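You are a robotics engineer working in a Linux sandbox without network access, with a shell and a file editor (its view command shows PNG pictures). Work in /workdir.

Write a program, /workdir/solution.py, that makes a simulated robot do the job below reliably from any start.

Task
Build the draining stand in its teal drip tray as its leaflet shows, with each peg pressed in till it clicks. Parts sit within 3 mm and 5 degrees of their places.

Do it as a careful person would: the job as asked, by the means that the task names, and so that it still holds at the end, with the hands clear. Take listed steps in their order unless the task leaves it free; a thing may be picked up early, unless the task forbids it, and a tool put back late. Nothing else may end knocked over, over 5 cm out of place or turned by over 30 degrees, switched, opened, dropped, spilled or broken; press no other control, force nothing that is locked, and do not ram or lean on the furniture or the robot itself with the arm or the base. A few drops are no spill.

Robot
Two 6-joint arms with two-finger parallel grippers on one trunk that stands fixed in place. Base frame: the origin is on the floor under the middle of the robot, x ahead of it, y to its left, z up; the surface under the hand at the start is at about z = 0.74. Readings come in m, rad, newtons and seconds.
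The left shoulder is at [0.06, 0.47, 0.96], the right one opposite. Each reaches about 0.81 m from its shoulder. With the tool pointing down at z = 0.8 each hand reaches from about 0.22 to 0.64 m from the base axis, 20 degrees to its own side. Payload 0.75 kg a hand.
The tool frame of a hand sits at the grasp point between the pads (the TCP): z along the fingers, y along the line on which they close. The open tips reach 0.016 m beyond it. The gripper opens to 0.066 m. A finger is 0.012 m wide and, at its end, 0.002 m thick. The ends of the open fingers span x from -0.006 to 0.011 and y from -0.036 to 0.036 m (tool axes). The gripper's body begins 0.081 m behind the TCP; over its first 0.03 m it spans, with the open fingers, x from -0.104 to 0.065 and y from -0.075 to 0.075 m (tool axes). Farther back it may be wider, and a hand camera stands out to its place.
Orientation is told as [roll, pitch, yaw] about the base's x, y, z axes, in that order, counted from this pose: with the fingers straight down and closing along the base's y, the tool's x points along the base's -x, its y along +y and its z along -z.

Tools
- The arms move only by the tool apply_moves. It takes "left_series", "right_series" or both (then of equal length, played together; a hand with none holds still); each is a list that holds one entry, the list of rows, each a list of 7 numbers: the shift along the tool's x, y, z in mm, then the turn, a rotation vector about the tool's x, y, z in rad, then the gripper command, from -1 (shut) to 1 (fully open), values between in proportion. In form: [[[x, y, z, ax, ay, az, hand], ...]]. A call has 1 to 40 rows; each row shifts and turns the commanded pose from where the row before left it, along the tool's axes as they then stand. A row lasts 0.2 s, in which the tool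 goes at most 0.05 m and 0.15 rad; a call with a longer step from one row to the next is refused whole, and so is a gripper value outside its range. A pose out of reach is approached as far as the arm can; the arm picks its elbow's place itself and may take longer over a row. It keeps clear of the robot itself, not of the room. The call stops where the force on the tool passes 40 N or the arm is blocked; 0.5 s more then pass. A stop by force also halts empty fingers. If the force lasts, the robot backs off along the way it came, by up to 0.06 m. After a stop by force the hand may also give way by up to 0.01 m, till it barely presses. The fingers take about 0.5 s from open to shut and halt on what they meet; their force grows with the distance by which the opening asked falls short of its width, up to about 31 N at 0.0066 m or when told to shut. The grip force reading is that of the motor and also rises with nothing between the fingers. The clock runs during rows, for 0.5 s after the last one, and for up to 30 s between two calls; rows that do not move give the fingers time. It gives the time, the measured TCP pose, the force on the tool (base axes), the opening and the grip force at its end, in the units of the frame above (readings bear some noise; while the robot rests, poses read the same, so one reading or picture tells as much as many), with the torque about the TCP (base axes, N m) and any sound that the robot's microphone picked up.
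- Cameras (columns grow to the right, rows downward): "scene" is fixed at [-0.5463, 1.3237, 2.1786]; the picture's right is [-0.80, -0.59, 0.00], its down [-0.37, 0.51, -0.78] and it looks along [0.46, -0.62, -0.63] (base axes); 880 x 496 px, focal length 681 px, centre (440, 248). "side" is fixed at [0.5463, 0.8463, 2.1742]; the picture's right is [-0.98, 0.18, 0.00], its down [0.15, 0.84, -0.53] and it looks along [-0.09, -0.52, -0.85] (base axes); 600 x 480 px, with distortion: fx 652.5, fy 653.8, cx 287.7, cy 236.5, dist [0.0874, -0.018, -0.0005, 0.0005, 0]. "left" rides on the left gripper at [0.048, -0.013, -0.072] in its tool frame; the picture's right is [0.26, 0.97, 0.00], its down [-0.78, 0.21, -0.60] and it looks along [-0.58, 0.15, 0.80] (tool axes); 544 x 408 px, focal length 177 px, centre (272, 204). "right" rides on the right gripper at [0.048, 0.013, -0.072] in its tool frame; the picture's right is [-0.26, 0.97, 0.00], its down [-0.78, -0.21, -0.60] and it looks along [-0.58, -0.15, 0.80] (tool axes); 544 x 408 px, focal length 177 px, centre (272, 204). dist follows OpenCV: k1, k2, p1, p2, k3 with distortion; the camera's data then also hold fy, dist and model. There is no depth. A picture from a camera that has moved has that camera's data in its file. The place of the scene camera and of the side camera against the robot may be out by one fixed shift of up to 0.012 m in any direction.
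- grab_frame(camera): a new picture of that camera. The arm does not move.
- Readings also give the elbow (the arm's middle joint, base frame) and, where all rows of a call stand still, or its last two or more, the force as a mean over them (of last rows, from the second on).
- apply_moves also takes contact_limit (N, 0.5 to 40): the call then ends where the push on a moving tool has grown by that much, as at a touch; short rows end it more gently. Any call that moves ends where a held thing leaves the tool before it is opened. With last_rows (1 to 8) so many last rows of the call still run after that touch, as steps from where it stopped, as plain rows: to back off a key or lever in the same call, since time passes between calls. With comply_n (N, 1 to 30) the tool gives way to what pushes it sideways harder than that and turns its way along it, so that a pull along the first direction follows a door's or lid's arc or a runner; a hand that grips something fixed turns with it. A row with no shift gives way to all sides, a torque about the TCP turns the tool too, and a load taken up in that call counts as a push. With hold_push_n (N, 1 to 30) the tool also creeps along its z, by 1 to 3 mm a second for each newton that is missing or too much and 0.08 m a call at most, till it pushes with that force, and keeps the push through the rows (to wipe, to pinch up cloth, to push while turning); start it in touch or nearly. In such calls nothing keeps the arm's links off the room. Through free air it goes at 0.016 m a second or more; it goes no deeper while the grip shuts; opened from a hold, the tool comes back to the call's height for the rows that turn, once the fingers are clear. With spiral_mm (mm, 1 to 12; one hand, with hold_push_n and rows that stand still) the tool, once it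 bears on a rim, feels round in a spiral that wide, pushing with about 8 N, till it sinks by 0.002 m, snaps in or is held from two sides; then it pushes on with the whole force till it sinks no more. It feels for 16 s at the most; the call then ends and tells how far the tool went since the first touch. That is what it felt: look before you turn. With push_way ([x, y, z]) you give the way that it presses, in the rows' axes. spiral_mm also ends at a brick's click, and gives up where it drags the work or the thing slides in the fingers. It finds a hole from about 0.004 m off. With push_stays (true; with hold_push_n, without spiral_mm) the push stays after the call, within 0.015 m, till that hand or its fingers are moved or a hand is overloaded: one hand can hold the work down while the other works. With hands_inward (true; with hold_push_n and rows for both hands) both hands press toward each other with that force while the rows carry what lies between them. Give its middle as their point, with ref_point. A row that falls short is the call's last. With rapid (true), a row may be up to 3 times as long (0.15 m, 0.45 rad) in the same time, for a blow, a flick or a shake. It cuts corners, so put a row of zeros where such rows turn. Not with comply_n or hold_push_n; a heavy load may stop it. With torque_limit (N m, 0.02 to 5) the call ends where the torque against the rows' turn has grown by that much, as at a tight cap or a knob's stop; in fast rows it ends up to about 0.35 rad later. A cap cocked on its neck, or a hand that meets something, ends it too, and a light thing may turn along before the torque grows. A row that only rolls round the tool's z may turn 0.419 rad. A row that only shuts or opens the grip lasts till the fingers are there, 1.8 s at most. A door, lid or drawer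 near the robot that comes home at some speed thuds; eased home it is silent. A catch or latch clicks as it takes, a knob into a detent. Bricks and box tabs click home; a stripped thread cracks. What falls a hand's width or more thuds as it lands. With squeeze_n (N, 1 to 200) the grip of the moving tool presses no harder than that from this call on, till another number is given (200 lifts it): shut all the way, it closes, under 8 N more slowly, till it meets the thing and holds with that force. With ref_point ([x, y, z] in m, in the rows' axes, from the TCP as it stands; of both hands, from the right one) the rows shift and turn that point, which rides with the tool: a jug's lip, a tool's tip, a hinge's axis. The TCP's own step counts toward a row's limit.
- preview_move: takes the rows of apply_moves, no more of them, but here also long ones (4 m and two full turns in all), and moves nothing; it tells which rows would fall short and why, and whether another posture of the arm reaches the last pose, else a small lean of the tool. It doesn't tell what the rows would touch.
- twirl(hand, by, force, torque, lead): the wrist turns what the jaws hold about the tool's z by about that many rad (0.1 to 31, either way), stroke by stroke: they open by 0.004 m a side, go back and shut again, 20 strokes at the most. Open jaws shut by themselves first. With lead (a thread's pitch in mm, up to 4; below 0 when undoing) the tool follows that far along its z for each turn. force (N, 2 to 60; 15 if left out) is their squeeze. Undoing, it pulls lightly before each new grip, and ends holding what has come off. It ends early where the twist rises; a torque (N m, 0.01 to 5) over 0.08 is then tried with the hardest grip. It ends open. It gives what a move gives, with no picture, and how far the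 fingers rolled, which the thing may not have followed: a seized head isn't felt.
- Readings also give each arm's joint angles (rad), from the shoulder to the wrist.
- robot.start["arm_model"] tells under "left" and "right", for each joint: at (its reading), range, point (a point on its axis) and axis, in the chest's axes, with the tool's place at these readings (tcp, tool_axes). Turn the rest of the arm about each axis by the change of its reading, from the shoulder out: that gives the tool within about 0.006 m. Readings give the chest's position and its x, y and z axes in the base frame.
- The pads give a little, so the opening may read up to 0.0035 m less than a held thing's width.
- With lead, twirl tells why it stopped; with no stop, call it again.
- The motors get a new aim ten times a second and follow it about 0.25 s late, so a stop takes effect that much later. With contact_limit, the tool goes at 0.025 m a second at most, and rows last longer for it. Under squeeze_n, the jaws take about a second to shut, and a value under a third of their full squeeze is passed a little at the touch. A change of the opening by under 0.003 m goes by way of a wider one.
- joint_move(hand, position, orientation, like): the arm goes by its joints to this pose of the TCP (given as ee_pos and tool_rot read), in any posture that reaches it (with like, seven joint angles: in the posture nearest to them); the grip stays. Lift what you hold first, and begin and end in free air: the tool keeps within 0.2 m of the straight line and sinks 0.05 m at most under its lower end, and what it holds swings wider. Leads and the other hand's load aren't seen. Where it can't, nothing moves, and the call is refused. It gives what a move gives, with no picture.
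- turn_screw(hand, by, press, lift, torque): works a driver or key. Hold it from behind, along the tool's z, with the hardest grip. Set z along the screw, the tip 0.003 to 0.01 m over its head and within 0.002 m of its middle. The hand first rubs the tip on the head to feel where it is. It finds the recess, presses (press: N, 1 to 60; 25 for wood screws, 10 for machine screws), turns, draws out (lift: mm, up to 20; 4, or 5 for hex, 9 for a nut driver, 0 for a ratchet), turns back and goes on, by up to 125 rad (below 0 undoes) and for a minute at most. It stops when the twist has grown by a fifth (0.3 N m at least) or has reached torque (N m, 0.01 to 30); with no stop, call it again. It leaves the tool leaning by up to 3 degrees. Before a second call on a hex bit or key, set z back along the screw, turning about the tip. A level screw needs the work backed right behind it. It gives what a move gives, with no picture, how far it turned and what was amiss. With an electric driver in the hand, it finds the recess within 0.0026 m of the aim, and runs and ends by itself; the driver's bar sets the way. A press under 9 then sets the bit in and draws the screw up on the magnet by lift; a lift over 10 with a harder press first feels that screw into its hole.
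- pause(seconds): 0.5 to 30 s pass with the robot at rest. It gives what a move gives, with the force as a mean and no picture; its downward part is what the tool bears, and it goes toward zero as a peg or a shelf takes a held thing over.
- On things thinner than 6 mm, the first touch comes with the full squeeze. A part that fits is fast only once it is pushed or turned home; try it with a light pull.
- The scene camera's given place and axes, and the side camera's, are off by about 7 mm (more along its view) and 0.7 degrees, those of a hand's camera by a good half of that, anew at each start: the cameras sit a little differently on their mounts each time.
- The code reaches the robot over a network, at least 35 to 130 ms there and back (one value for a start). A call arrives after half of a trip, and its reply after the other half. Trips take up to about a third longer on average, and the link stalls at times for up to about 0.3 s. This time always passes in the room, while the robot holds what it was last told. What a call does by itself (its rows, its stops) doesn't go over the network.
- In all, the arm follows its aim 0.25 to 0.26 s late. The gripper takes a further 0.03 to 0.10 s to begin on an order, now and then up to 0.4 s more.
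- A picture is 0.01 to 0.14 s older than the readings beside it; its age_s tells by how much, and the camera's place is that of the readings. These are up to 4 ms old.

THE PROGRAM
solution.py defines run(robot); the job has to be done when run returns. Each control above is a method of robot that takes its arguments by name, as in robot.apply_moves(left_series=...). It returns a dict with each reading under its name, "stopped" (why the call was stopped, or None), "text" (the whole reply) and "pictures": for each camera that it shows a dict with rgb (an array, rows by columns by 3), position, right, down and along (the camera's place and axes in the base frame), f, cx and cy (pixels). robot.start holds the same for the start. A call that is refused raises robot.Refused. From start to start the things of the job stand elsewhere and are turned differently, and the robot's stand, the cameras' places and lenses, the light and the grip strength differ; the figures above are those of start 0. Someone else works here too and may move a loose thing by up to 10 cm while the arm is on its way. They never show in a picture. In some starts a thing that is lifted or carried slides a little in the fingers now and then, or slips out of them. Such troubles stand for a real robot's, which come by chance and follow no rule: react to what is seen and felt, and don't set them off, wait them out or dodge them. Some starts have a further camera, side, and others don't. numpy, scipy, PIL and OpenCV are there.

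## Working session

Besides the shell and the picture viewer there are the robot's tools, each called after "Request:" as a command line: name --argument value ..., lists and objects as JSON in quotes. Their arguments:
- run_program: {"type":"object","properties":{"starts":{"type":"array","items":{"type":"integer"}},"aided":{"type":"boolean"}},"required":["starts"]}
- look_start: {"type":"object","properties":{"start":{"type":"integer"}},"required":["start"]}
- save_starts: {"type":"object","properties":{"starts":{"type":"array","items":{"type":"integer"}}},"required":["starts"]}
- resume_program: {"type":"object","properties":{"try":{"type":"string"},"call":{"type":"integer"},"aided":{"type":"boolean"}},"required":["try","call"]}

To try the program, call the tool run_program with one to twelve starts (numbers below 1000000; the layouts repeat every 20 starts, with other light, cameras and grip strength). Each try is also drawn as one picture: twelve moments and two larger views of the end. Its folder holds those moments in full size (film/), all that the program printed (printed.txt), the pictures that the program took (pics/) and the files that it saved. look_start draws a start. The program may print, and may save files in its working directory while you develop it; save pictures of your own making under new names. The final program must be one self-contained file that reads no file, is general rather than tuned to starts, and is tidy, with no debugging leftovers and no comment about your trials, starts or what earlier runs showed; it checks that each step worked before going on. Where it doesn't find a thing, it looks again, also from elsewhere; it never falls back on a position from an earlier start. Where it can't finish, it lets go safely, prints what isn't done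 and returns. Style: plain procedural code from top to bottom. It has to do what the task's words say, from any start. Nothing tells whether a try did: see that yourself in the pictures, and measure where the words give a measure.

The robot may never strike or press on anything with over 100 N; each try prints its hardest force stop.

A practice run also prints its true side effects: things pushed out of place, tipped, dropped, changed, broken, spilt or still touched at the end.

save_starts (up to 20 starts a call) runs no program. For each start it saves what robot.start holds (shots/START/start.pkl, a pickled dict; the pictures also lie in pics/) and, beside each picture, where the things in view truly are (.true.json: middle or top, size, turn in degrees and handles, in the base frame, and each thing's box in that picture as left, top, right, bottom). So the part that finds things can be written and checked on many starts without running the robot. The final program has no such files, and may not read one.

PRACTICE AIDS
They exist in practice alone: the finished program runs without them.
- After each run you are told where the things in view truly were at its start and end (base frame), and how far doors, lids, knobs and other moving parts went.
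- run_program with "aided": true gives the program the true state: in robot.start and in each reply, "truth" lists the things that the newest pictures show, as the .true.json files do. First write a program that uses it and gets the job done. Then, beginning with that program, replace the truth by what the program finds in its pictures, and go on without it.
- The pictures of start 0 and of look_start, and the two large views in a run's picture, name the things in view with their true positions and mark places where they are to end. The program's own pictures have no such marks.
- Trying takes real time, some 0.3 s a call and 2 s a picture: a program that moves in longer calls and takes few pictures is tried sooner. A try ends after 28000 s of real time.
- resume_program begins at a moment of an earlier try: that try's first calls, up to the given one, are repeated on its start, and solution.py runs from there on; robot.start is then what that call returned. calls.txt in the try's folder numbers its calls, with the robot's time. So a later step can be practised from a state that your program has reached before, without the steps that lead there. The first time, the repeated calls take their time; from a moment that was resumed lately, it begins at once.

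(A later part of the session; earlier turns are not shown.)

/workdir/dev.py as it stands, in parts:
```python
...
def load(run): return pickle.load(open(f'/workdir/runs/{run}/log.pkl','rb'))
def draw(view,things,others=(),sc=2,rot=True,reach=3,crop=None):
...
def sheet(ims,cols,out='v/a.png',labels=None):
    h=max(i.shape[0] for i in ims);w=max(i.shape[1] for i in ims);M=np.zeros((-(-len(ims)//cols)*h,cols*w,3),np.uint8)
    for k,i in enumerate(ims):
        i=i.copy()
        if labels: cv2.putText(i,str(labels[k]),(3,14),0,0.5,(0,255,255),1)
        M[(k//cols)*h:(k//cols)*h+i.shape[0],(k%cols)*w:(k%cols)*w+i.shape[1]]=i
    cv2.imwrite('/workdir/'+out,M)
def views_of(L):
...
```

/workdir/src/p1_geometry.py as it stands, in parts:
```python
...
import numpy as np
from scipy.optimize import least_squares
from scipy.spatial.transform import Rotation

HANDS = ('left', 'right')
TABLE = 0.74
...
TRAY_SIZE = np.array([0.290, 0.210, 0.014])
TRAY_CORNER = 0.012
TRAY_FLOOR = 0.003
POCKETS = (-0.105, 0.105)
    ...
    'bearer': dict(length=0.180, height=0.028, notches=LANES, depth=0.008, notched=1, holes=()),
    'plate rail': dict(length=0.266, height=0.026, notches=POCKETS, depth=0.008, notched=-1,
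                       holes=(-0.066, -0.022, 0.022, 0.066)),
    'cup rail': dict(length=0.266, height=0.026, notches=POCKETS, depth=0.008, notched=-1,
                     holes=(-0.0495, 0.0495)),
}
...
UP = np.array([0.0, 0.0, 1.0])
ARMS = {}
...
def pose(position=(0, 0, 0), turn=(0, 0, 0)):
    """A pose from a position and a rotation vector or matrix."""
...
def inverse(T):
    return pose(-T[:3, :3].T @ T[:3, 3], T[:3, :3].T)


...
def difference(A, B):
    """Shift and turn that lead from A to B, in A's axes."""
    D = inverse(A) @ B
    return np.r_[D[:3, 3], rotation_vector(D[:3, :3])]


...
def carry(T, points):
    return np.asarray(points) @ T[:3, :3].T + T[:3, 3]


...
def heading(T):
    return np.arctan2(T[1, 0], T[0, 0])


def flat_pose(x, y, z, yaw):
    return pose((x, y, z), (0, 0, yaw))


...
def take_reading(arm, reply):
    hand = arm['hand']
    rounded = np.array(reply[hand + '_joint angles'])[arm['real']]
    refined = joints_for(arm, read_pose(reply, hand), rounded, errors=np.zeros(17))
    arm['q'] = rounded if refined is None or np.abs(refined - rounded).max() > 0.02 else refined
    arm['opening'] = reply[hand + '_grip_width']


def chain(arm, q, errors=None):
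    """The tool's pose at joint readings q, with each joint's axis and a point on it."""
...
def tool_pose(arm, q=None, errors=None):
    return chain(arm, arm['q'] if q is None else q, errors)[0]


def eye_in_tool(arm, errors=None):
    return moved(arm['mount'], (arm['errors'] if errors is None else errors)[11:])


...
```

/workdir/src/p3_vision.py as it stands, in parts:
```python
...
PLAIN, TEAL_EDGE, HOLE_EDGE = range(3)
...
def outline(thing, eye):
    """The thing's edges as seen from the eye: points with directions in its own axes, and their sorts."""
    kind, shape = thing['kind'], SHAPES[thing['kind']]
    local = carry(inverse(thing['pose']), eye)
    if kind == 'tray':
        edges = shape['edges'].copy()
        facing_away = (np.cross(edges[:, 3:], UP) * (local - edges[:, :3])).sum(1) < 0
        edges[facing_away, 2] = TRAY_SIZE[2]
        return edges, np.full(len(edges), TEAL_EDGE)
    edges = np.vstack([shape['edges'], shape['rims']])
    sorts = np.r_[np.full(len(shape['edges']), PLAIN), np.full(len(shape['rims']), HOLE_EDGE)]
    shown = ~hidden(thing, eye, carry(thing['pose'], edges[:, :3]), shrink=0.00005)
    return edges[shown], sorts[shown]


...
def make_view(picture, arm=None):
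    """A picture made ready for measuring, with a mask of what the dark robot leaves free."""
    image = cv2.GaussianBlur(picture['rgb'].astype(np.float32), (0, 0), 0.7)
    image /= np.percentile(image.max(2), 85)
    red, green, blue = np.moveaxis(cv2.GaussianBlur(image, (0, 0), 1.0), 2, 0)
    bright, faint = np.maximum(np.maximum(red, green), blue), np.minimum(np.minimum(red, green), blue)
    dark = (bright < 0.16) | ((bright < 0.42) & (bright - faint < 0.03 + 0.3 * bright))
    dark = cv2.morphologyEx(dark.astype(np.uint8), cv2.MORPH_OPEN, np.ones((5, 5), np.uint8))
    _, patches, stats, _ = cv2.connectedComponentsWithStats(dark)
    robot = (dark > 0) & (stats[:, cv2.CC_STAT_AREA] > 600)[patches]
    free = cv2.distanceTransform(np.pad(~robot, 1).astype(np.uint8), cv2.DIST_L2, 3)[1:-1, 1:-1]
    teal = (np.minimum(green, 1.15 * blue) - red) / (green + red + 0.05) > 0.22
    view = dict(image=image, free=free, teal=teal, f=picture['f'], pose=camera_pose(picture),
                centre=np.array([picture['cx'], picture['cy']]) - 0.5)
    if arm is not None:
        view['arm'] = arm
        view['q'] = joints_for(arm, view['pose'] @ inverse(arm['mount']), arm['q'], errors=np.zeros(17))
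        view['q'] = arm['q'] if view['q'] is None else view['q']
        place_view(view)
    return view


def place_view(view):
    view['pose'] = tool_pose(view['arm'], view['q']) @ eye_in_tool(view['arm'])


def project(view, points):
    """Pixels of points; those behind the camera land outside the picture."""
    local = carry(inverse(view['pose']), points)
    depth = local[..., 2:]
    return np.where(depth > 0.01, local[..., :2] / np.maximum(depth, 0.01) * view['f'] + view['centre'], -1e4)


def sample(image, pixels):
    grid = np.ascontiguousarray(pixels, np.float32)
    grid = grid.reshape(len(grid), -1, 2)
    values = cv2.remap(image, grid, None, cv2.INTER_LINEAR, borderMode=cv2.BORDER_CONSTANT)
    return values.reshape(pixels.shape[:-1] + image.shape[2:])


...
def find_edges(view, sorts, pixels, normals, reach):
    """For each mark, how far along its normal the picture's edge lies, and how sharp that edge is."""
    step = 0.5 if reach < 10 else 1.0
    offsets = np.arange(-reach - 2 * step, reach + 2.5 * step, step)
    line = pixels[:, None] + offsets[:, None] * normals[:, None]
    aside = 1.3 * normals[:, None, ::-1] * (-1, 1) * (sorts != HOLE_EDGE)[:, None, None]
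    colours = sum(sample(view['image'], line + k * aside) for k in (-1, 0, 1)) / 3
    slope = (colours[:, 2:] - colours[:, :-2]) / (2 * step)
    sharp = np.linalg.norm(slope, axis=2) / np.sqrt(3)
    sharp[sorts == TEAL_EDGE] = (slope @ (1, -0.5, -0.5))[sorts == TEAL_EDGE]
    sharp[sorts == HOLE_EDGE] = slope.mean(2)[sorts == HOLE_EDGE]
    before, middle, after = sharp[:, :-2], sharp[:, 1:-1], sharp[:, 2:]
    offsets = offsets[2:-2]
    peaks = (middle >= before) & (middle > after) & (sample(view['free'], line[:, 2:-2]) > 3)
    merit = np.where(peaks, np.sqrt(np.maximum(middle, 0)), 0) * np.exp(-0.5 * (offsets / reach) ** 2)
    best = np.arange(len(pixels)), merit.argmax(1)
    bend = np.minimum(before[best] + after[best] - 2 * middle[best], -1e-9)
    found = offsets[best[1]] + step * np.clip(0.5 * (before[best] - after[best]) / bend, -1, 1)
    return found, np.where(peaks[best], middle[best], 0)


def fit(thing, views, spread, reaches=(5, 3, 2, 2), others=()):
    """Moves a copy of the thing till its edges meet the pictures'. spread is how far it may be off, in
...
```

Request:
run_program --starts '[25]'

```text
start 25: the program ran to its end; ended at 153 s after 166 calls; force stops 0; side effects: none; picture: runs/007_start25/film.png
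truly, at the start (base frame, m): drip tray middle [0.437, -0.074, 0.747], turned -70.0 degrees; cross bearer middle [0.46, 0.205, 0.762], turned 0.0 degrees; cross bearer middle [0.46, 0.155, 0.762], turned 0.0 degrees; plate rail middle [0.429, 0.442, 0.753], turned 7.0 degrees; plate rail middle [0.46, 0.255, 0.761], turned 0.0 degrees; cup rail middle [0.561, 0.317, 0.761], turned -176.0 degrees; short peg middle [0.362, -0.336, 0.793], turned -93.0 degrees; short peg middle [0.36, -0.382, 0.793], turned -93.0 degrees; short peg middle [0.41, -0.338, 0.793], turned -93.0 degrees; short peg middle [0.408, -0.384, 0.793], turned -93.0 degrees; short peg middle [0.458, -0.34, 0.793], turned -93.0 degrees; short peg middle [0.456, -0.386, 0.793], turned -93.0 degrees; short peg middle [0.506, -0.342, 0.793], turned -93.0 degrees; short peg middle [0.504, -0.388, 0.793], turned -93.0 degrees; long peg middle [0.554, -0.345, 0.818], turned -93.0 degrees; long peg middle [0.552, -0.39, 0.818], turned -93.0 degrees
truly, at the end (base frame, m): drip tray middle [0.437, -0.074, 0.747], turned -70.0 degrees; cross bearer middle [0.46, 0.205, 0.762], turned 0.0 degrees; cross bearer middle [0.46, 0.155, 0.762], turned 0.0 degrees; plate rail middle [0.429, 0.442, 0.753], turned 7.0 degrees; plate rail middle [0.46, 0.255, 0.761], turned 0.0 degrees; cup rail middle [0.561, 0.317, 0.761], turned -176.0 degrees; short peg middle [0.362, -0.336, 0.793], turned -93.0 degrees; short peg middle [0.36, -0.382, 0.793], turned -93.0 degrees; short peg middle [0.41, -0.338, 0.793], turned -93.0 degrees; short peg middle [0.408, -0.384, 0.793], turned -93.0 degrees; short peg middle [0.458, -0.34, 0.793], turned -93.0 degrees; short peg middle [0.456, -0.386, 0.793], turned -93.0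 degrees; short peg middle [0.506, -0.342, 0.793], turned -93.0 degrees; short peg middle [0.504, -0.388, 0.793], turned -93.0 degrees; long peg middle [0.554, -0.345, 0.818], turned -93.0 degrees; long peg middle [0.552, -0.39, 0.818], turned -93.0 degrees
```

```bash
cd /workdir; python3 - <<'E'
import re
s=open('src/p1_geometry.py').read()
s=s.replace("notches=POCKETS, depth=0.008","notches=POCKETS, depth=0.007").replace("(-0.0495, 0.0495)","(-0.050, 0.050)")
s=s.replace("TRAY_FLOOR =","TRAY_WALL = np.array([(-0.0003, 0.0135), (0.0, 0.0122), (-0.0022, 0.004)])\nTRAY_FLOOR =")
open('src/p1_geometry.py','w').write(s)
s=open('src/p3_vision.py').read()
s=s.replace("""        facing_away = (np.cross(edges[:, 3:], UP) * (local - edges[:, :3])).sum(1) < 0
        edges[facing_away, 2] = TRAY_SIZE[2]
""","""        outward = np.cross(edges[:, 3:], UP)
        distance = ((edges[:, :3] - local) * outward).sum(1)
        wall = TRAY_WALL[((distance[:, None] + TRAY_WALL[:, 0]) / (local[2] - TRAY_WALL[:, 1])).argmax(1)]
        edges[:, :3] += outward * wall[:, :1] + UP * wall[:, 1:]
""")
s=s.replace("""    peaks = (middle >= before) & (middle > after) & (sample(view['free'], line[:, 2:-2]) > 3)
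""","""    peaks = (middle >= before) & (middle > after) & (sample(view['free'], line[:, 2:-2]) > 3)
    rim = sorts == TEAL_EDGE
    if rim.any():
        inside = sample(view['teal'], line[rim, 2:-2] - 2.5 * normals[rim, None])
        beyond = sample(view['image'], line[rim, 2:-2] + 2.5 * normals[rim, None])
        peaks[rim] &= (inside > 0.5) & (beyond[..., 0] > 0.35) & (beyond[..., 0] > 1.1 * beyond[..., 1])
""")
s=s.replace("""    teal = (np.minimum(green, 1.15 * blue) - red) / (green + red + 0.05) > 0.22
""","""    teal = ((np.minimum(green, 1.15 * blue) - red) / (green + red + 0.05) > 0.22).astype(np.float32)
""")
s=s.replace("""    dark = (bright < 0.16) | ((bright < 0.42) & (bright - faint < 0.03 + 0.3 * bright))
""","""    dark = bright < 0.16
""").replace("bright, faint = np.maximum(np.maximum(red, green), blue), np.minimum(np.minimum(red, green), blue)","bright = np.maximum(np.maximum(red, green), blue)")
open('src/p3_vision.py','w').write(s)
E
cat > src/p4_finding.py <<'E'

# ---------------------------------------------------------------- the tray and the arms' errors

def plan_pixels(view, corner, size, cell, height):
    """Pixels of the cells of a level grid; its rows run along y and its columns along x."""
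    x, y = np.meshgrid(corner[0] + cell * np.arange(size[0]), corner[1] + cell * np.arange(size[1]))
    return project(view, np.dstack([x, y, np.full(x.shape, height)]))


def spot_tray(views):
    """The tray, roughly, as the rectangle that best covers what is teal on the table; or None."""
    corner, size, cell = np.array([0.05, -0.55]), (200, 275), 0.004
    votes = np.zeros(size[::-1], np.float32)
    for view in views:
        pixels = plan_pixels(view, corner, size, cell, TABLE + 0.009)
        red, green, _ = np.moveaxis(sample(view['image'], pixels), 2, 0)
        bare = (red > 0.3) & (red > 0.75 * green)
        votes += (sample(view['teal'], pixels) - 0.7 * bare) * (sample(view['free'], pixels) > 2)
    x, y = np.meshgrid(*[cell * np.arange(-46, 47)] * 2)
    best = (0.0, None)
    for yaw in np.radians(np.arange(-90, 90, 2)):
        u, v = x * np.cos(yaw) + y * np.sin(yaw), y * np.cos(yaw) - x * np.sin(yaw)
        cover = (np.abs(u) < TRAY_SIZE[0] / 2) & (np.abs(v) < TRAY_SIZE[1] / 2)
        score = cv2.filter2D(votes, -1, (cover / cover.sum()).astype(np.float32), borderType=cv2.BORDER_CONSTANT)
        _, top, _, at = cv2.minMaxLoc(score)
        if top > best[0]:
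            best = (top, flat_pose(*(corner + cell * np.array(at)), TABLE, yaw))
    return dict(kind='tray', pose=best[1]) if best[0] > 0.1 else None


def sight_tray(view, guess):
    """The tray's pose before one camera, whatever the arm's errors, with a matrix that whitens its error."""
    loose = (0.04, 0.04, 0.02, 0.08, 0.08, 0.15)
    reaches = (25, 16, 10, 6, 3, 2, 2)
    found = fit(guess, [view], loose, reaches)
    if found['met'] < 0.6:
        spotted = spot_tray([view])
        if spotted is not None:
            found = max(found, fit(spotted, [view], loose, reaches), key=lambda tray: tray['met'])
    if found['met'] < 0.4 or found['marks'] < 50:
        return None
    if found['pose'][:2, 0] @ guess['pose'][:2, 0] < 0:
        half_turn = np.diag([-1.0, -1, 1, -1, -1, 1])
        found.update(pose=found['pose'] @ pose(turn=(0, 0, np.pi)),
                     information=half_turn @ found['information'] @ half_turn)
    spread = np.linalg.inv(found['information'] + np.diag(np.array(loose) ** -2.0))
    spread += np.diag(np.array([0.0004] * 3 + [0.0012] * 3) ** 2)
    return dict(view=view, relative=inverse(view['pose']) @ found['pose'], pose=found['pose'],
                whiten=np.linalg.inv(np.linalg.cholesky(spread)))


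ERROR_SPREAD = np.array([0.004] * 3 + [0.012, 0.012, 0.03] + [0.03, 0.03, 0.06, 0.05, 0.06]
                        + [0.006] * 3 + [0.006] * 3)


def solve_errors(sightings, moved_at):
    """Both arms' errors from their sightings of the tray, which may have been moved before one of them."""
    def misses(x):
        errors = dict(zip(HANDS, x[:34].reshape(2, 17) * ERROR_SPREAD))
        trays = [flat_pose(*place[:2], TABLE, place[2]) for place in x[34:].reshape(2, 3)]
        rows = []
        for i, sighting in enumerate(sightings):
            arm, q = sighting['view']['arm'], sighting['view']['q']
            eye = tool_pose(arm, q, errors[arm['hand']]) @ eye_in_tool(arm, errors[arm['hand']])
            rows.append(sighting['whiten'] @ difference(eye @ sighting['relative'], trays[i >= moved_at]))
        return np.concatenate(rows + [x[:34], x[34:] - first[34:]])

    ends = sightings[0]['pose'], sightings[-1]['pose']
    first = np.r_[np.zeros(34), np.ravel([(*T[:2, 3], heading(T)) for T in ends])]
    solved = least_squares(misses, first, loss='soft_l1', f_scale=2.0, x_scale='jac', ftol=1e-4, max_nfev=25)
    x, y, yaw = solved.x[37:]
    return dict(errors=solved.x[:34].reshape(2, 17) * ERROR_SPREAD, tray=flat_pose(x, y, TABLE, yaw),
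                cost=solved.cost, misses=np.linalg.norm(solved.fun[:6 * len(sightings)].reshape(-1, 6), axis=1))

E
cat > t3.py <<'E'
from dev import *
for run in sys.argv[1:]:
    L=load(run);V=views_of(L);st=L[0][2]
    t0=time.time();tray=spot_tray([make_view(p) for p in st['pictures'].values()]);print(run,tray['pose'][:2,3],np.degrees(heading(tray['pose'])),time.time()-t0)
    S=[s for s in (sight_tray(v,tray) for v in V if v['tag']!='hand') if s]
    print(len(S),time.time()-t0)
    r=solve_errors(S,0);print(time.time()-t0,r['cost'],r['tray'][:2,3]*1000,np.degrees(heading(r['tray'])));print(r['errors']*1000);print(np.round(r['misses'],1))
    pickle.dump(r,open(f'v/cal_{run}.pkl','wb'))
E
python3 t3.py 007_start25 004_start25 004_start3 004_start13
```

```text
007_start25 [ 0.45 -0.07] -70.0 0.8651440143585205
24 3.1035966873168945
11.488928079605103 16.998167994555953 [434.59 -75.8 ] -70.27507104059838
[[  0.56   1.45  -0.7   -7.76  -7.03  24.93  14.26 -10.83  76.25  34.34 -54.83   0.55   1.5    5.21   0.77   5.23   4.44]
 [ -0.56  -1.45   0.56  -3.02   5.21   6.52  -4.54  -4.16 -15.19   8.87  -4.83   3.89  -3.08  -9.37   2.2   -1.05  -1.08]]
[0.9 1.4 0.9 1.8 0.9 0.6 1.  0.8 1.3 0.9 0.8 0.9 0.8 0.6 1.5 0.9 1.1 0.7 0.9 0.5 0.6 1.4 1.3 0.4]
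004_start25 [ 0.45 -0.07] -70.0 0.6880874633789062
55 8.841552972793579
35.47498822212219 44.88248744628288 [434.75 -76.04] -70.32759264233452
[[  0.55   1.8    1.74 -10.46 -10.99  24.37  18.7   -7.57  76.07  29.66 -55.29  -0.     0.79   6.84   2.21   6.07   5.06]
 [ -0.55  -1.8    0.65  -0.39   5.27   6.61  -2.13  -2.64 -16.46   6.16  -4.01   4.17  -2.45  -9.71   2.36  -2.23  -1.96]]
[1.6 1.3 1.5 0.7 1.8 1.6 1.5 1.2 1.  0.9 0.9 1.4 1.5 1.9 1.  1.2 1.6 1.6 1.7 1.  2.6 1.6 1.8 1.1 1.3 1.3 1.3 1.5 0.7 1.3 0.7 0.2 0.6 0.3 0.4 1.3 0.9 1.5 0.9 0.7 0.9 1.2 0.9 0.9 0.7 1.4 0.8 0.8 0.3
 0.5 0.8 0.6 0.5 1.2 1.7]
004_start3 [ 0.45 -0.1 ] -22.0 0.9994685649871826
52 15.390264987945557
40.13584280014038 1085.4649292481354 [ 456.75 -102.03] -23.861400395143836
[[ -1.13  -0.92   2.27   0.71  -6.51 -44.79  14.    -8.62 -98.67 -30.57   4.46  -1.25   0.54  -3.44   1.34  -2.3   -1.68]
 [  1.13   0.92   0.37   4.66   0.27 -25.2    1.05  -0.28  39.08  39.53  73.61   2.99  -0.34  -3.68   2.68  -3.1   -1.65]]
[  1.7   1.4   1.5   0.6   1.3   0.7   2.7   1.    2.8   2.2   2.2   3.9   1.6   3.3   1.3   2.    2.1   2.1   1.6 415.3   1.4   1.1   1.2   1.4   0.6   1.2   1.3   0.8   0.6   0.7   0.9   0.6   2.5
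   1.1   2.    0.9   0.8   1.3   1.1   1.1   1.3   1.1   1.3   0.6   1.5   1.2   1.2   1.1   0.8   0.3   1.3   1.6]
004_start13 [ 0.45 -0.04] 80.0 0.8067078590393066
55 10.414287805557251
34.20364952087402 64.46465818520203 [459.6 -39. ] 79.58098063971609
[[  0.24   1.15   1.51  -2.78  -0.38  11.24   1.55   2.8    9.81   4.22  19.95   2.83  -2.77   8.88  -3.78  -0.83  -1.04]
 [ -0.24  -1.15   0.75   3.87   6.11   1.53  -5.11   0.92  19.32 -26.92  87.97  -1.96  -2.51  -2.56   1.22   1.32   2.01]]
[2.1 1.  1.4 1.4 1.2 0.8 3.2 1.3 1.9 1.9 1.  1.5 2.7 1.9 1.3 2.5 0.9 2.4 1.4 1.  1.2 1.2 2.2 0.9 2.2 0.8 1.1 2.  1.9 0.9 1.1 1.8 1.  0.8 0.5 1.7 1.3 2.1 0.7 1.4 1.1 0.9 1.3 0.6 1.1 1.1 1.5 2.5 0.9
 1.2 2.  0.9 1.2 1.3 1.8]
```

```bash
cd /workdir; python3 - <<'E'
s=open('src/p4_finding.py').read()
i=s.index('ERROR_SPREAD =')
s=s[:i]+'''ERROR_SPREAD = np.array([0.003] * 3 + [0.01, 0.01, 0.03] + [0.02, 0.02, 0.07, 0.05, 0.07]
                        + [0.006] * 3 + [0.005] * 3)


def error_effect(arm, q, errors, point):
    """The camera's pose, and how each of the arm's errors shifts and turns what it sees at a point."""
    tool, axes, pivots = chain(arm, q, errors)
    eye = tool @ eye_in_tool(arm, errors)
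    turns = np.vstack([np.zeros((3, 3)), np.eye(3), axes[1:], np.zeros((3, 3)), eye[:3, :3].T])
    pivots = np.vstack([np.tile(arm['points'][1], (6, 1)), pivots[1:], np.tile(eye[:3, 3], (6, 1))])
    shifts = np.cross(turns, point - pivots)
    shifts[:3], shifts[11:14] = np.eye(3), eye[:3, :3].T
    return eye, np.c_[shifts, turns].T


def solve_errors(sightings, moved_at):
    """Both arms' errors from their sightings of the tray, which may have been moved before one of them."""
    errors = np.zeros((2, 17))
    trays = np.array([(*s['pose'][:2, 3], heading(s['pose'])) for s in (sightings[0], sightings[-1])])
    stiffness = np.r_[np.tile(ERROR_SPREAD, 2), np.full(6, 10.0)] ** -2.0
    for width in (100, 30, 10, 5, 3, 3, 3):
        normal, pull, misses = np.diag(stiffness), -stiffness * np.r_[errors.ravel(), np.zeros(6)], []
        for i, sighting in enumerate(sightings):
            view, side, spell = sighting['view'], HANDS.index(sighting['view']['arm']['hand']), int(i >= moved_at)
            tray = flat_pose(*trays[spell, :2], TABLE, trays[spell, 2])
            eye, effect = error_effect(view['arm'], view['q'], errors[side], tray[:3, 3])
            rows = np.zeros((6, 40))
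            rows[:, 17 * side:17 * side + 17] = effect
            rows[:, 34 + 3 * spell:37 + 3 * spell] = -np.eye(6)[:, (0, 1, 5)]
            rows = sighting['whiten'] @ np.kron(np.eye(2), tray[:3, :3].T) @ rows
            miss = sighting['whiten'] @ difference(eye @ sighting['relative'], tray)
            misses.append(np.linalg.norm(miss))
            weight = 1 / (1 + (misses[-1] / width) ** 2)
            normal, pull = normal + weight * rows.T @ rows, pull + weight * rows.T @ miss
        step = np.linalg.solve(normal, pull)
        errors, trays = errors + step[:34].reshape(2, 17), trays + step[34:].reshape(2, 3)
    misses = np.array(misses)
    return dict(errors=errors, tray=flat_pose(*trays[1, :2], TABLE, trays[1, 2]), misses=misses,
                cost=9 * np.log1p((misses / 3) ** 2).sum() + ((errors / ERROR_SPREAD) ** 2).sum())

'''
open('src/p4_finding.py','w').write(s)
s=open('src/p1_geometry.py').read().replace("from scipy.optimize import least_squares\n","");open('src/p1_geometry.py','w').write(s)
E
python3 t3.py 007_start25 | cut -c1-200
cat > t4.py <<'E'
from dev import *
L=load('007_start25');V=views_of(L);cal=pickle.load(open('v/cal_004_start25.pkl','rb'))
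for h,e in zip(HANDS,cal['errors']): ARMS[h]['errors']=e
s=0.0015
g=[np.arange(-0.14,0.1,s),np.arange(-0.1,0.1,s),np.arange(-0.24,0.03,s)]
G=np.stack(np.meshgrid(*g,indexing='ij'),-1).astype(np.float32);cnt=np.zeros(G.shape[:3],np.uint8);ims=[]
for v in V:
    if v['tag']!='hand': continue
    place_view(v);take_reading(ARMS['left'],L[v['call']-1][2]);T=tool_pose(ARMS['left'])
    px=project(v,carry(T,G.reshape(G.shape[0],-1,3)))
    br=(v['image'].max(2)>0.5).astype(np.float32)
    cnt+=(sample(br,px)>0.9).reshape(cnt.shape);ims.append(draw(dict(v,free=v['free']+1),[],sc=1))
occ=cnt<1
pickle.dump((g,occ),open('v/hull.pkl','wb'))
def show(m,ga,gb):
    im=cv2.resize((255-m*180).astype(np.uint8).T,None,fx=3,fy=3,interpolation=cv2.INTER_NEAREST);im=cv2.cvtColor(im,cv2.COLOR_GRAY2BGR)
    for x in np.arange(-0.24,0.11,0.02):
        a=int((x-ga[0])/s*3+1);b=int((x-gb[0])/s*3+1);c=(0,0,255) if abs(x)<1e-6 else (255,150,0)
        cv2.line(im,(a,0),(a,999),c);cv2.line(im,(0,b),(999,b),c)
    return im
sheet([show(occ.any(1),g[0],g[2]),show(occ.any(0),g[1],g[2]),ims[3],ims[7],ims[18],ims[22]],3)
for z in (0.014,0.008,0,-0.01,-0.02,-0.03,-0.04,-0.05,-0.06,-0.07,-0.08,-0.09,-0.1,-0.12,-0.14,-0.16,-0.18):
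    m=occ[:,:,int(round((z-g[2][0])/s))];i,j=np.nonzero(m)
    if len(i): print(z,'x',g[0][[i.min(),i.max()]]*1000,'y',g[1][[j.min(),j.max()]]*1000)
E
python3 t4.py
```

```text
007_start25 [ 0.45 -0.07] -70.0 0.7875068187713623
24 2.411391019821167
2.664665699005127 34.58946003921261 [434.65 -75.53] -70.24701033969805
[[  0.35   1.33  -0.41  -6.08  -5.89  25.6   11.92 -10.2   76.21  34.23 -55.11   0.59   1.33   5.35   0.68   5.17   4.18]
 [ -0.35  -1.33   0.53  -2.75   4.98   6.97  -4.23  -4.11 -15.24   8.82  -4.91   3.88  -3.06  -9.37   2.21  -1.07  -1.  ]]
[0.9 1.6 0.9 1.9 0.8 0.6 1.1 0.7 1.4 0.9 0.8 0.8 0.8 0.6 1.6 0.9 1.1 0.7 0.9 0.5 0.6 1.4 1.3 0.4]
0.014 x [-2.   8.5] y [-35.5  35. ]
0.008 x [-5. 10.] y [-38.5  38. ]
0 x [-8.  11.5] y [-43.   42.5]
-0.01 x [-11.   14.5] y [-47.5  47. ]
-0.02 x [-15.5  16. ] y [-53.5  53. ]
-0.03 x [-18.5  19. ] y [-56.5  56. ]
-0.04 x [-23.  22.] y [-59.5  59. ]
-0.05 x [-26.  28.] y [-59.5  60.5]
-0.06 x [-21.5  20.5] y [-64.  62.]
-0.07 x [-20.  19.] y [-70.  71.]
-0.08 x [-23.  61.] y [-77.5  77. ]
-0.09 x [-36.5  49. ] y [-77.5  77. ]
-0.1 x [-107.   19.] y [-41.5  60.5]
-0.12 x [-107.   -15.5] y [-29.5  23. ]
-0.14 x [-15.5  14.5] y [-16.   15.5]
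-0.16 x [-23.   23.5] y [-23.5  23. ]
-0.18 x [-29.   29.5] y [-31.   30.5]
```

View /workdir/v/a.png

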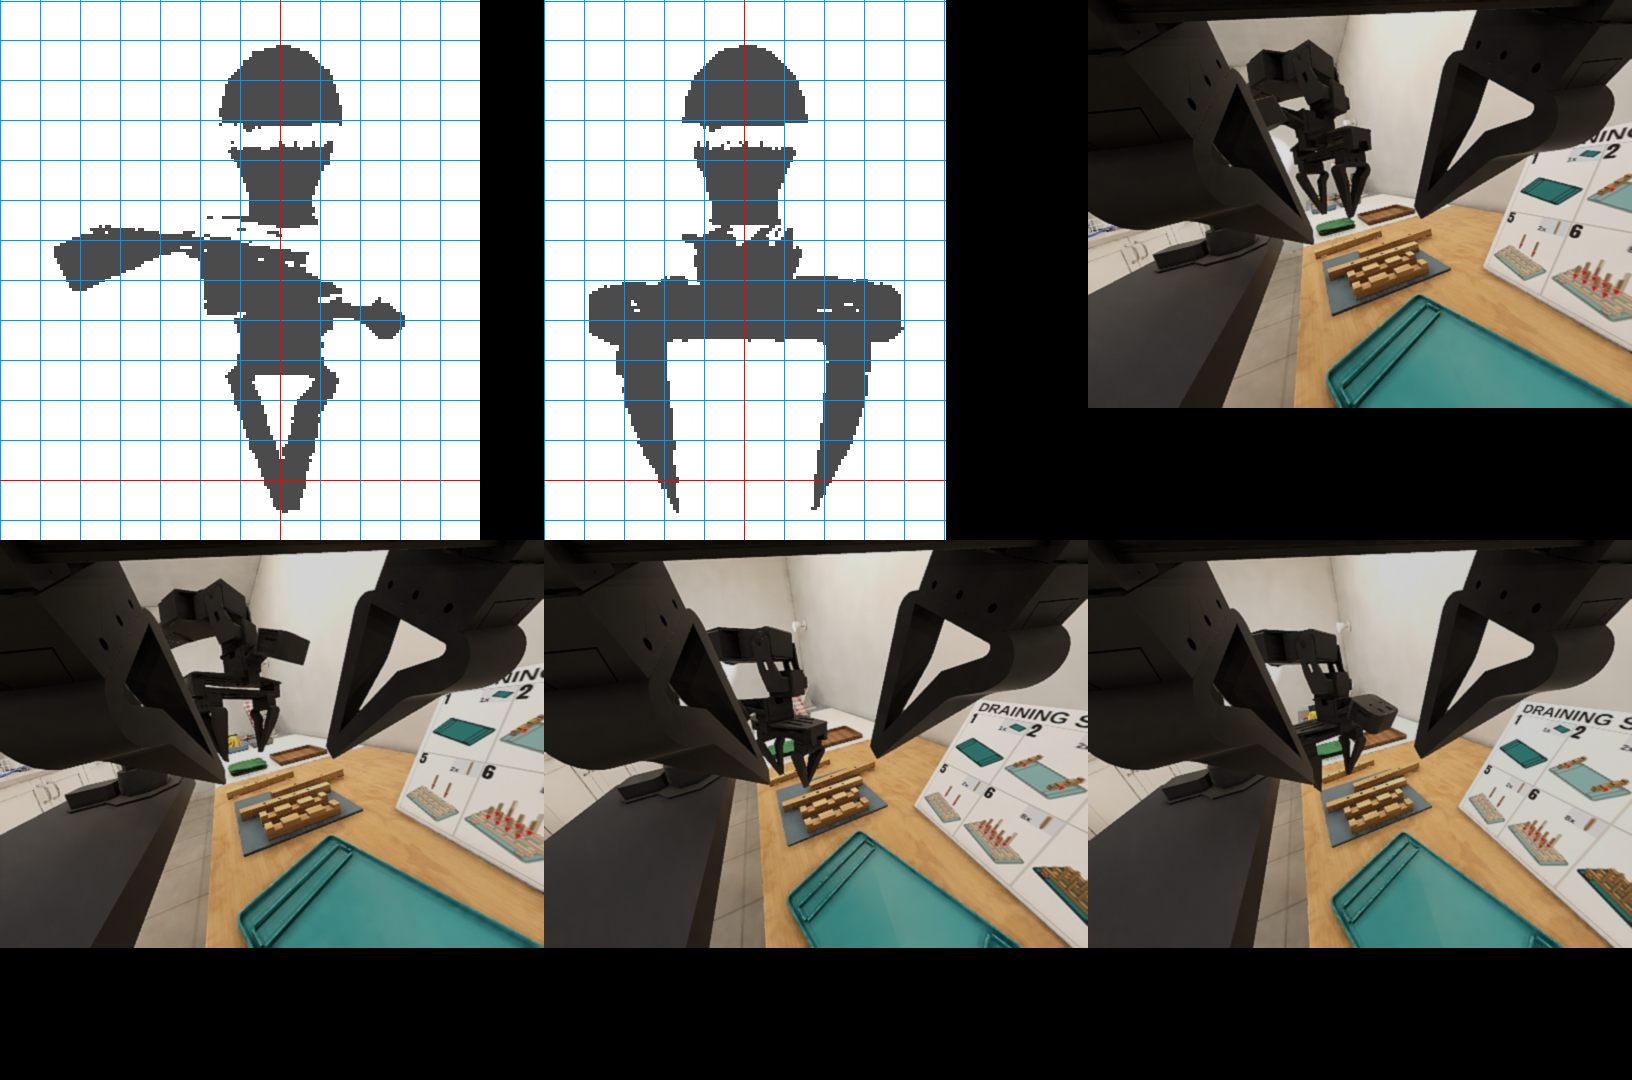

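```bash
cd /workdir; ls -la . src runs; cat src/p1_geometry.py
```

```text
.:
total 140
drwxr-xr-x  8 agent agent 4096 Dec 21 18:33 .
drwxr-xr-x 22 root  root  4096 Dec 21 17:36 ..
-rw-r--r--  1 agent agent  867 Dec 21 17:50 an2.py
-rw-r--r--  1 agent agent 1912 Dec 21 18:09 an3.py
-rw-r--r--  1 agent agent  777 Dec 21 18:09 an4.py
-rw-r--r--  1 agent agent 1654 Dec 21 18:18 an5.py
-rw-r--r--  1 agent agent  689 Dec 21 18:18 an6.py
-rw-r--r--  1 agent agent 1038 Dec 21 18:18 an7.py
-rw-r--r--  1 agent agent 3035 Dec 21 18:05 ba.py
-rw-r--r--  1 agent agent 2207 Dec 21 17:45 base.py
-rw-r--r--  1 agent agent 1793 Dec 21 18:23 dev.py
-rw-r--r--  1 agent agent 1737 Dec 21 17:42 exp1.py
-rw-r--r--  1 agent agent 1139 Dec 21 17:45 exp2.py
-rw-r--r--  1 agent agent 1717 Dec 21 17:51 exp3.py
-rw-r--r--  1 agent agent 1713 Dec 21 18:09 exp4.py
-rw-r--r--  1 agent agent 1243 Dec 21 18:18 exp5.py
-rw-r--r--  1 agent agent 1940 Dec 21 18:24 exp6.py
-rw-r--r--  1 agent agent 1945 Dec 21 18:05 kfit.py
-rw-r--r--  1 agent agent  823 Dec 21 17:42 lst.py
-rw-r--r--  1 agent agent  804 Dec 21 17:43 mont.py
-rw-r--r--  1 agent agent 1624 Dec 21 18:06 ortho.py
drwxr-xr-x  2 agent agent 4096 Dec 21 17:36 pics
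drwxr-xr-x 12 agent agent 4096 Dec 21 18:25 runs
-rw-r--r--  1 agent agent 2880 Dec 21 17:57 sfm.py
drwxr-xr-x 22 agent agent 4096 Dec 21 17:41 shots
-rw-r--r--  1 agent agent 4147 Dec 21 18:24 solution.py
drwxr-xr-x  2 agent agent 4096 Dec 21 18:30 src
drwxr-xr-x  3 agent agent 4096 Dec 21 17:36 start0
-rw-r--r--  1 agent agent 1076 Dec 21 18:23 t1.py
-rw-r--r--  1 agent agent 2331 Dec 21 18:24 t2.py
-rw-r--r--  1 agent agent  567 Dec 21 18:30 t3.py
-rw-r--r--  1 agent agent 1471 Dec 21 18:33 t4.py
drwxr-xr-x  2 agent agent 4096 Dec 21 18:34 v

runs:
total 48
drwxr-xr-x 12 agent agent 4096 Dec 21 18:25 .
drwxr-xr-x  8 agent agent 4096 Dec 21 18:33 ..
drwxr-xr-x  4 agent agent 4096 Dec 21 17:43 002_start0
drwxr-xr-x  4 agent agent 4096 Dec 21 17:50 003_start3
drwxr-xr-x  4 agent agent 4096 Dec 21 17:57 004_start13
drwxr-xr-x  4 agent agent 4096 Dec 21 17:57 004_start25
drwxr-xr-x  4 agent agent 4096 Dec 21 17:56 004_start3
drwxr-xr-x  4 agent agent 4096 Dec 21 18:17 005_start103
drwxr-xr-x  4 agent agent 4096 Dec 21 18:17 005_start108
drwxr-xr-x  4 agent agent 4096 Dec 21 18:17 005_start112
drwxr-xr-x  4 agent agent 4096 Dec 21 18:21 006_start103
drwxr-xr-x  4 agent agent 4096 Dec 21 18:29 007_start25

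src:
total 36
drwxr-xr-x 2 agent agent  4096 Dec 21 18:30 .
drwxr-xr-x 8 agent agent  4096 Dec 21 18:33 ..
-rw-r--r-- 1 agent agent  5491 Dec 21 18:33 p1_geometry.py
-rw-r--r-- 1 agent agent 11175 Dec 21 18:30 p3_vision.py
-rw-r--r-- 1 agent agent  5146 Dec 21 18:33 p4_finding.py
"""Builds the draining stand in its drip tray: bearers, plate rails, cup rail, long pegs, short pegs.

Both arms first measure their own errors on the tray's outline. Every part is then found by fitting
its edges in the hand cameras' pictures, looked at again before it is gripped and before it is set
down, and checked in its place afterwards. Lengths are in metres, poses are 4 x 4 matrices.
"""
import cv2
import numpy as np
from scipy.spatial.transform import Rotation

HANDS = ('left', 'right')
TABLE = 0.74
MAT = 0.008
WIDTH = 0.020
NOTCH = 0.021
TRAY_SIZE = np.array([0.290, 0.210, 0.014])
TRAY_CORNER = 0.012
TRAY_WALL = np.array([(-0.0003, 0.0135), (0.0, 0.0122), (-0.0022, 0.004)])
TRAY_FLOOR = 0.003
POCKETS = (-0.105, 0.105)
LANES = (-0.062, 0.0, 0.062)
HOLE_RADIUS = 0.0045
BARS = {
    'bearer': dict(length=0.180, height=0.028, notches=LANES, depth=0.008, notched=1, holes=()),
    'plate rail': dict(length=0.266, height=0.026, notches=POCKETS, depth=0.007, notched=-1,
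                       holes=(-0.066, -0.022, 0.022, 0.066)),
    'cup rail': dict(length=0.266, height=0.026, notches=POCKETS, depth=0.007, notched=-1,
                     holes=(-0.050, 0.050)),
}
PEGS = {'long peg': 0.137, 'short peg': 0.087}
PEG_RADIUS = 0.0065
TENON = 0.015
DOWN = np.diag([-1.0, 1.0, -1.0])
UP = np.array([0.0, 0.0, 1.0])

ARMS = {}
WORLD = {}


# ---------------------------------------------------------------- poses

def pose(position=(0, 0, 0), turn=(0, 0, 0)):
    """A pose from a position and a rotation vector or matrix."""
    turn = np.asarray(turn, float)
    T = np.eye(4)
    T[:3, :3] = turn if turn.ndim == 2 else cv2.Rodrigues(turn)[0]
    T[:3, 3] = position
    return T


def inverse(T):
    return pose(-T[:3, :3].T @ T[:3, 3], T[:3, :3].T)


def rotation_vector(R):
    return Rotation.from_matrix(R).as_rotvec()


def difference(A, B):
    """Shift and turn that lead from A to B, in A's axes."""
    D = inverse(A) @ B
    return np.r_[D[:3, 3], rotation_vector(D[:3, :3])]


def moved(T, step):
    return T @ pose(step[:3], step[3:])


def shifted(T, shift):
    return pose(shift) @ T


def carry(T, points):
    return np.asarray(points) @ T[:3, :3].T + T[:3, 3]


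def unit(v):
    return v / np.maximum(np.linalg.norm(v, axis=-1, keepdims=True), 1e-12)


def heading(T):
    return np.arctan2(T[1, 0], T[0, 0])


def flat_pose(x, y, z, yaw):
    return pose((x, y, z), (0, 0, yaw))


# ---------------------------------------------------------------- arms

def new_arm(start, hand):
    """An arm's record. 'errors' holds base shift and turn, joint offsets and the camera's mounting."""
    model, chest = start['arm_model'][hand], np.array(start['chest position'])
    real = [i for i, axis in enumerate(model['axis']) if np.linalg.norm(axis) > 0.5]
    arm = dict(hand=hand, real=real, at=np.array(model['at'])[real], limits=np.array(model['range'])[real],
               points=np.array(model['point'])[real] + chest, axes=unit(np.array(model['axis'])[real]),
               tool=pose(chest + model['tcp'], rotation_vector(np.array(model['tool_axes']).T)),
               errors=np.zeros(17), bias=np.zeros((6, 2)), way=np.zeros(6), grip=1.0, load=None)
    take_reading(arm, start)
    arm['mount'] = inverse(read_pose(start, hand)) @ camera_pose(start['pictures'][hand])
    arm['aim'] = arm['q'].copy()
    return arm


def read_pose(reply, hand):
    return pose(reply[hand + '_ee_pos'], Rotation.from_euler('xyz', reply[hand + '_tool_rot']).as_matrix() @ DOWN)


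def camera_pose(picture):
    return pose(picture['position'], rotation_vector(np.array([picture[k] for k in ('right', 'down', 'along')]).T))


def take_reading(arm, reply):
    hand = arm['hand']
    rounded = np.array(reply[hand + '_joint angles'])[arm['real']]
    refined = joints_for(arm, read_pose(reply, hand), rounded, errors=np.zeros(17))
    arm['q'] = rounded if refined is None or np.abs(refined - rounded).max() > 0.02 else refined
    arm['opening'] = reply[hand + '_grip_width']


def chain(arm, q, errors=None):
    """The tool's pose at joint readings q, with each joint's axis and a point on it."""
    errors = arm['errors'] if errors is None else errors
    shoulder = arm['points'][1]
    T = pose(shoulder + errors[:3], errors[3:6]) @ pose(-shoulder)
    axes, points = np.empty((6, 3)), np.empty((6, 3))
    for i, angle in enumerate(q + np.r_[0, errors[6:11]] - arm['at']):
        axes[i], points[i] = T[:3, :3] @ arm['axes'][i], carry(T, arm['points'][i])
        link = pose(turn=arm['axes'][i] * angle)
        link[:3, 3] = arm['points'][i] - link[:3, :3] @ arm['points'][i]
        T = T @ link
    return T @ arm['tool'], axes, points


def tool_pose(arm, q=None, errors=None):
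    return chain(arm, arm['q'] if q is None else q, errors)[0]


def eye_in_tool(arm, errors=None):
    return moved(arm['mount'], (arm['errors'] if errors is None else errors)[11:])


def joints_for(arm, goal, seed, errors=None):
    """Joint readings near the seed that put the tool at the goal, or None."""
    q = np.array(seed, float)
    for _ in range(30):
        T, axes, points = chain(arm, q, errors)
        miss = np.r_[goal[:3, 3] - T[:3, 3], rotation_vector(goal[:3, :3] @ T[:3, :3].T)]
        if np.abs(miss).max() < 1e-6:
            return q
        J = np.vstack([np.cross(axes, T[:3, 3] - points).T, axes.T])
        step = np.linalg.solve(J.T @ J + 1e-7 * np.eye(6), J.T @ miss)
        q += step * min(1.0, 0.4 / np.abs(step).max())
    return None
```

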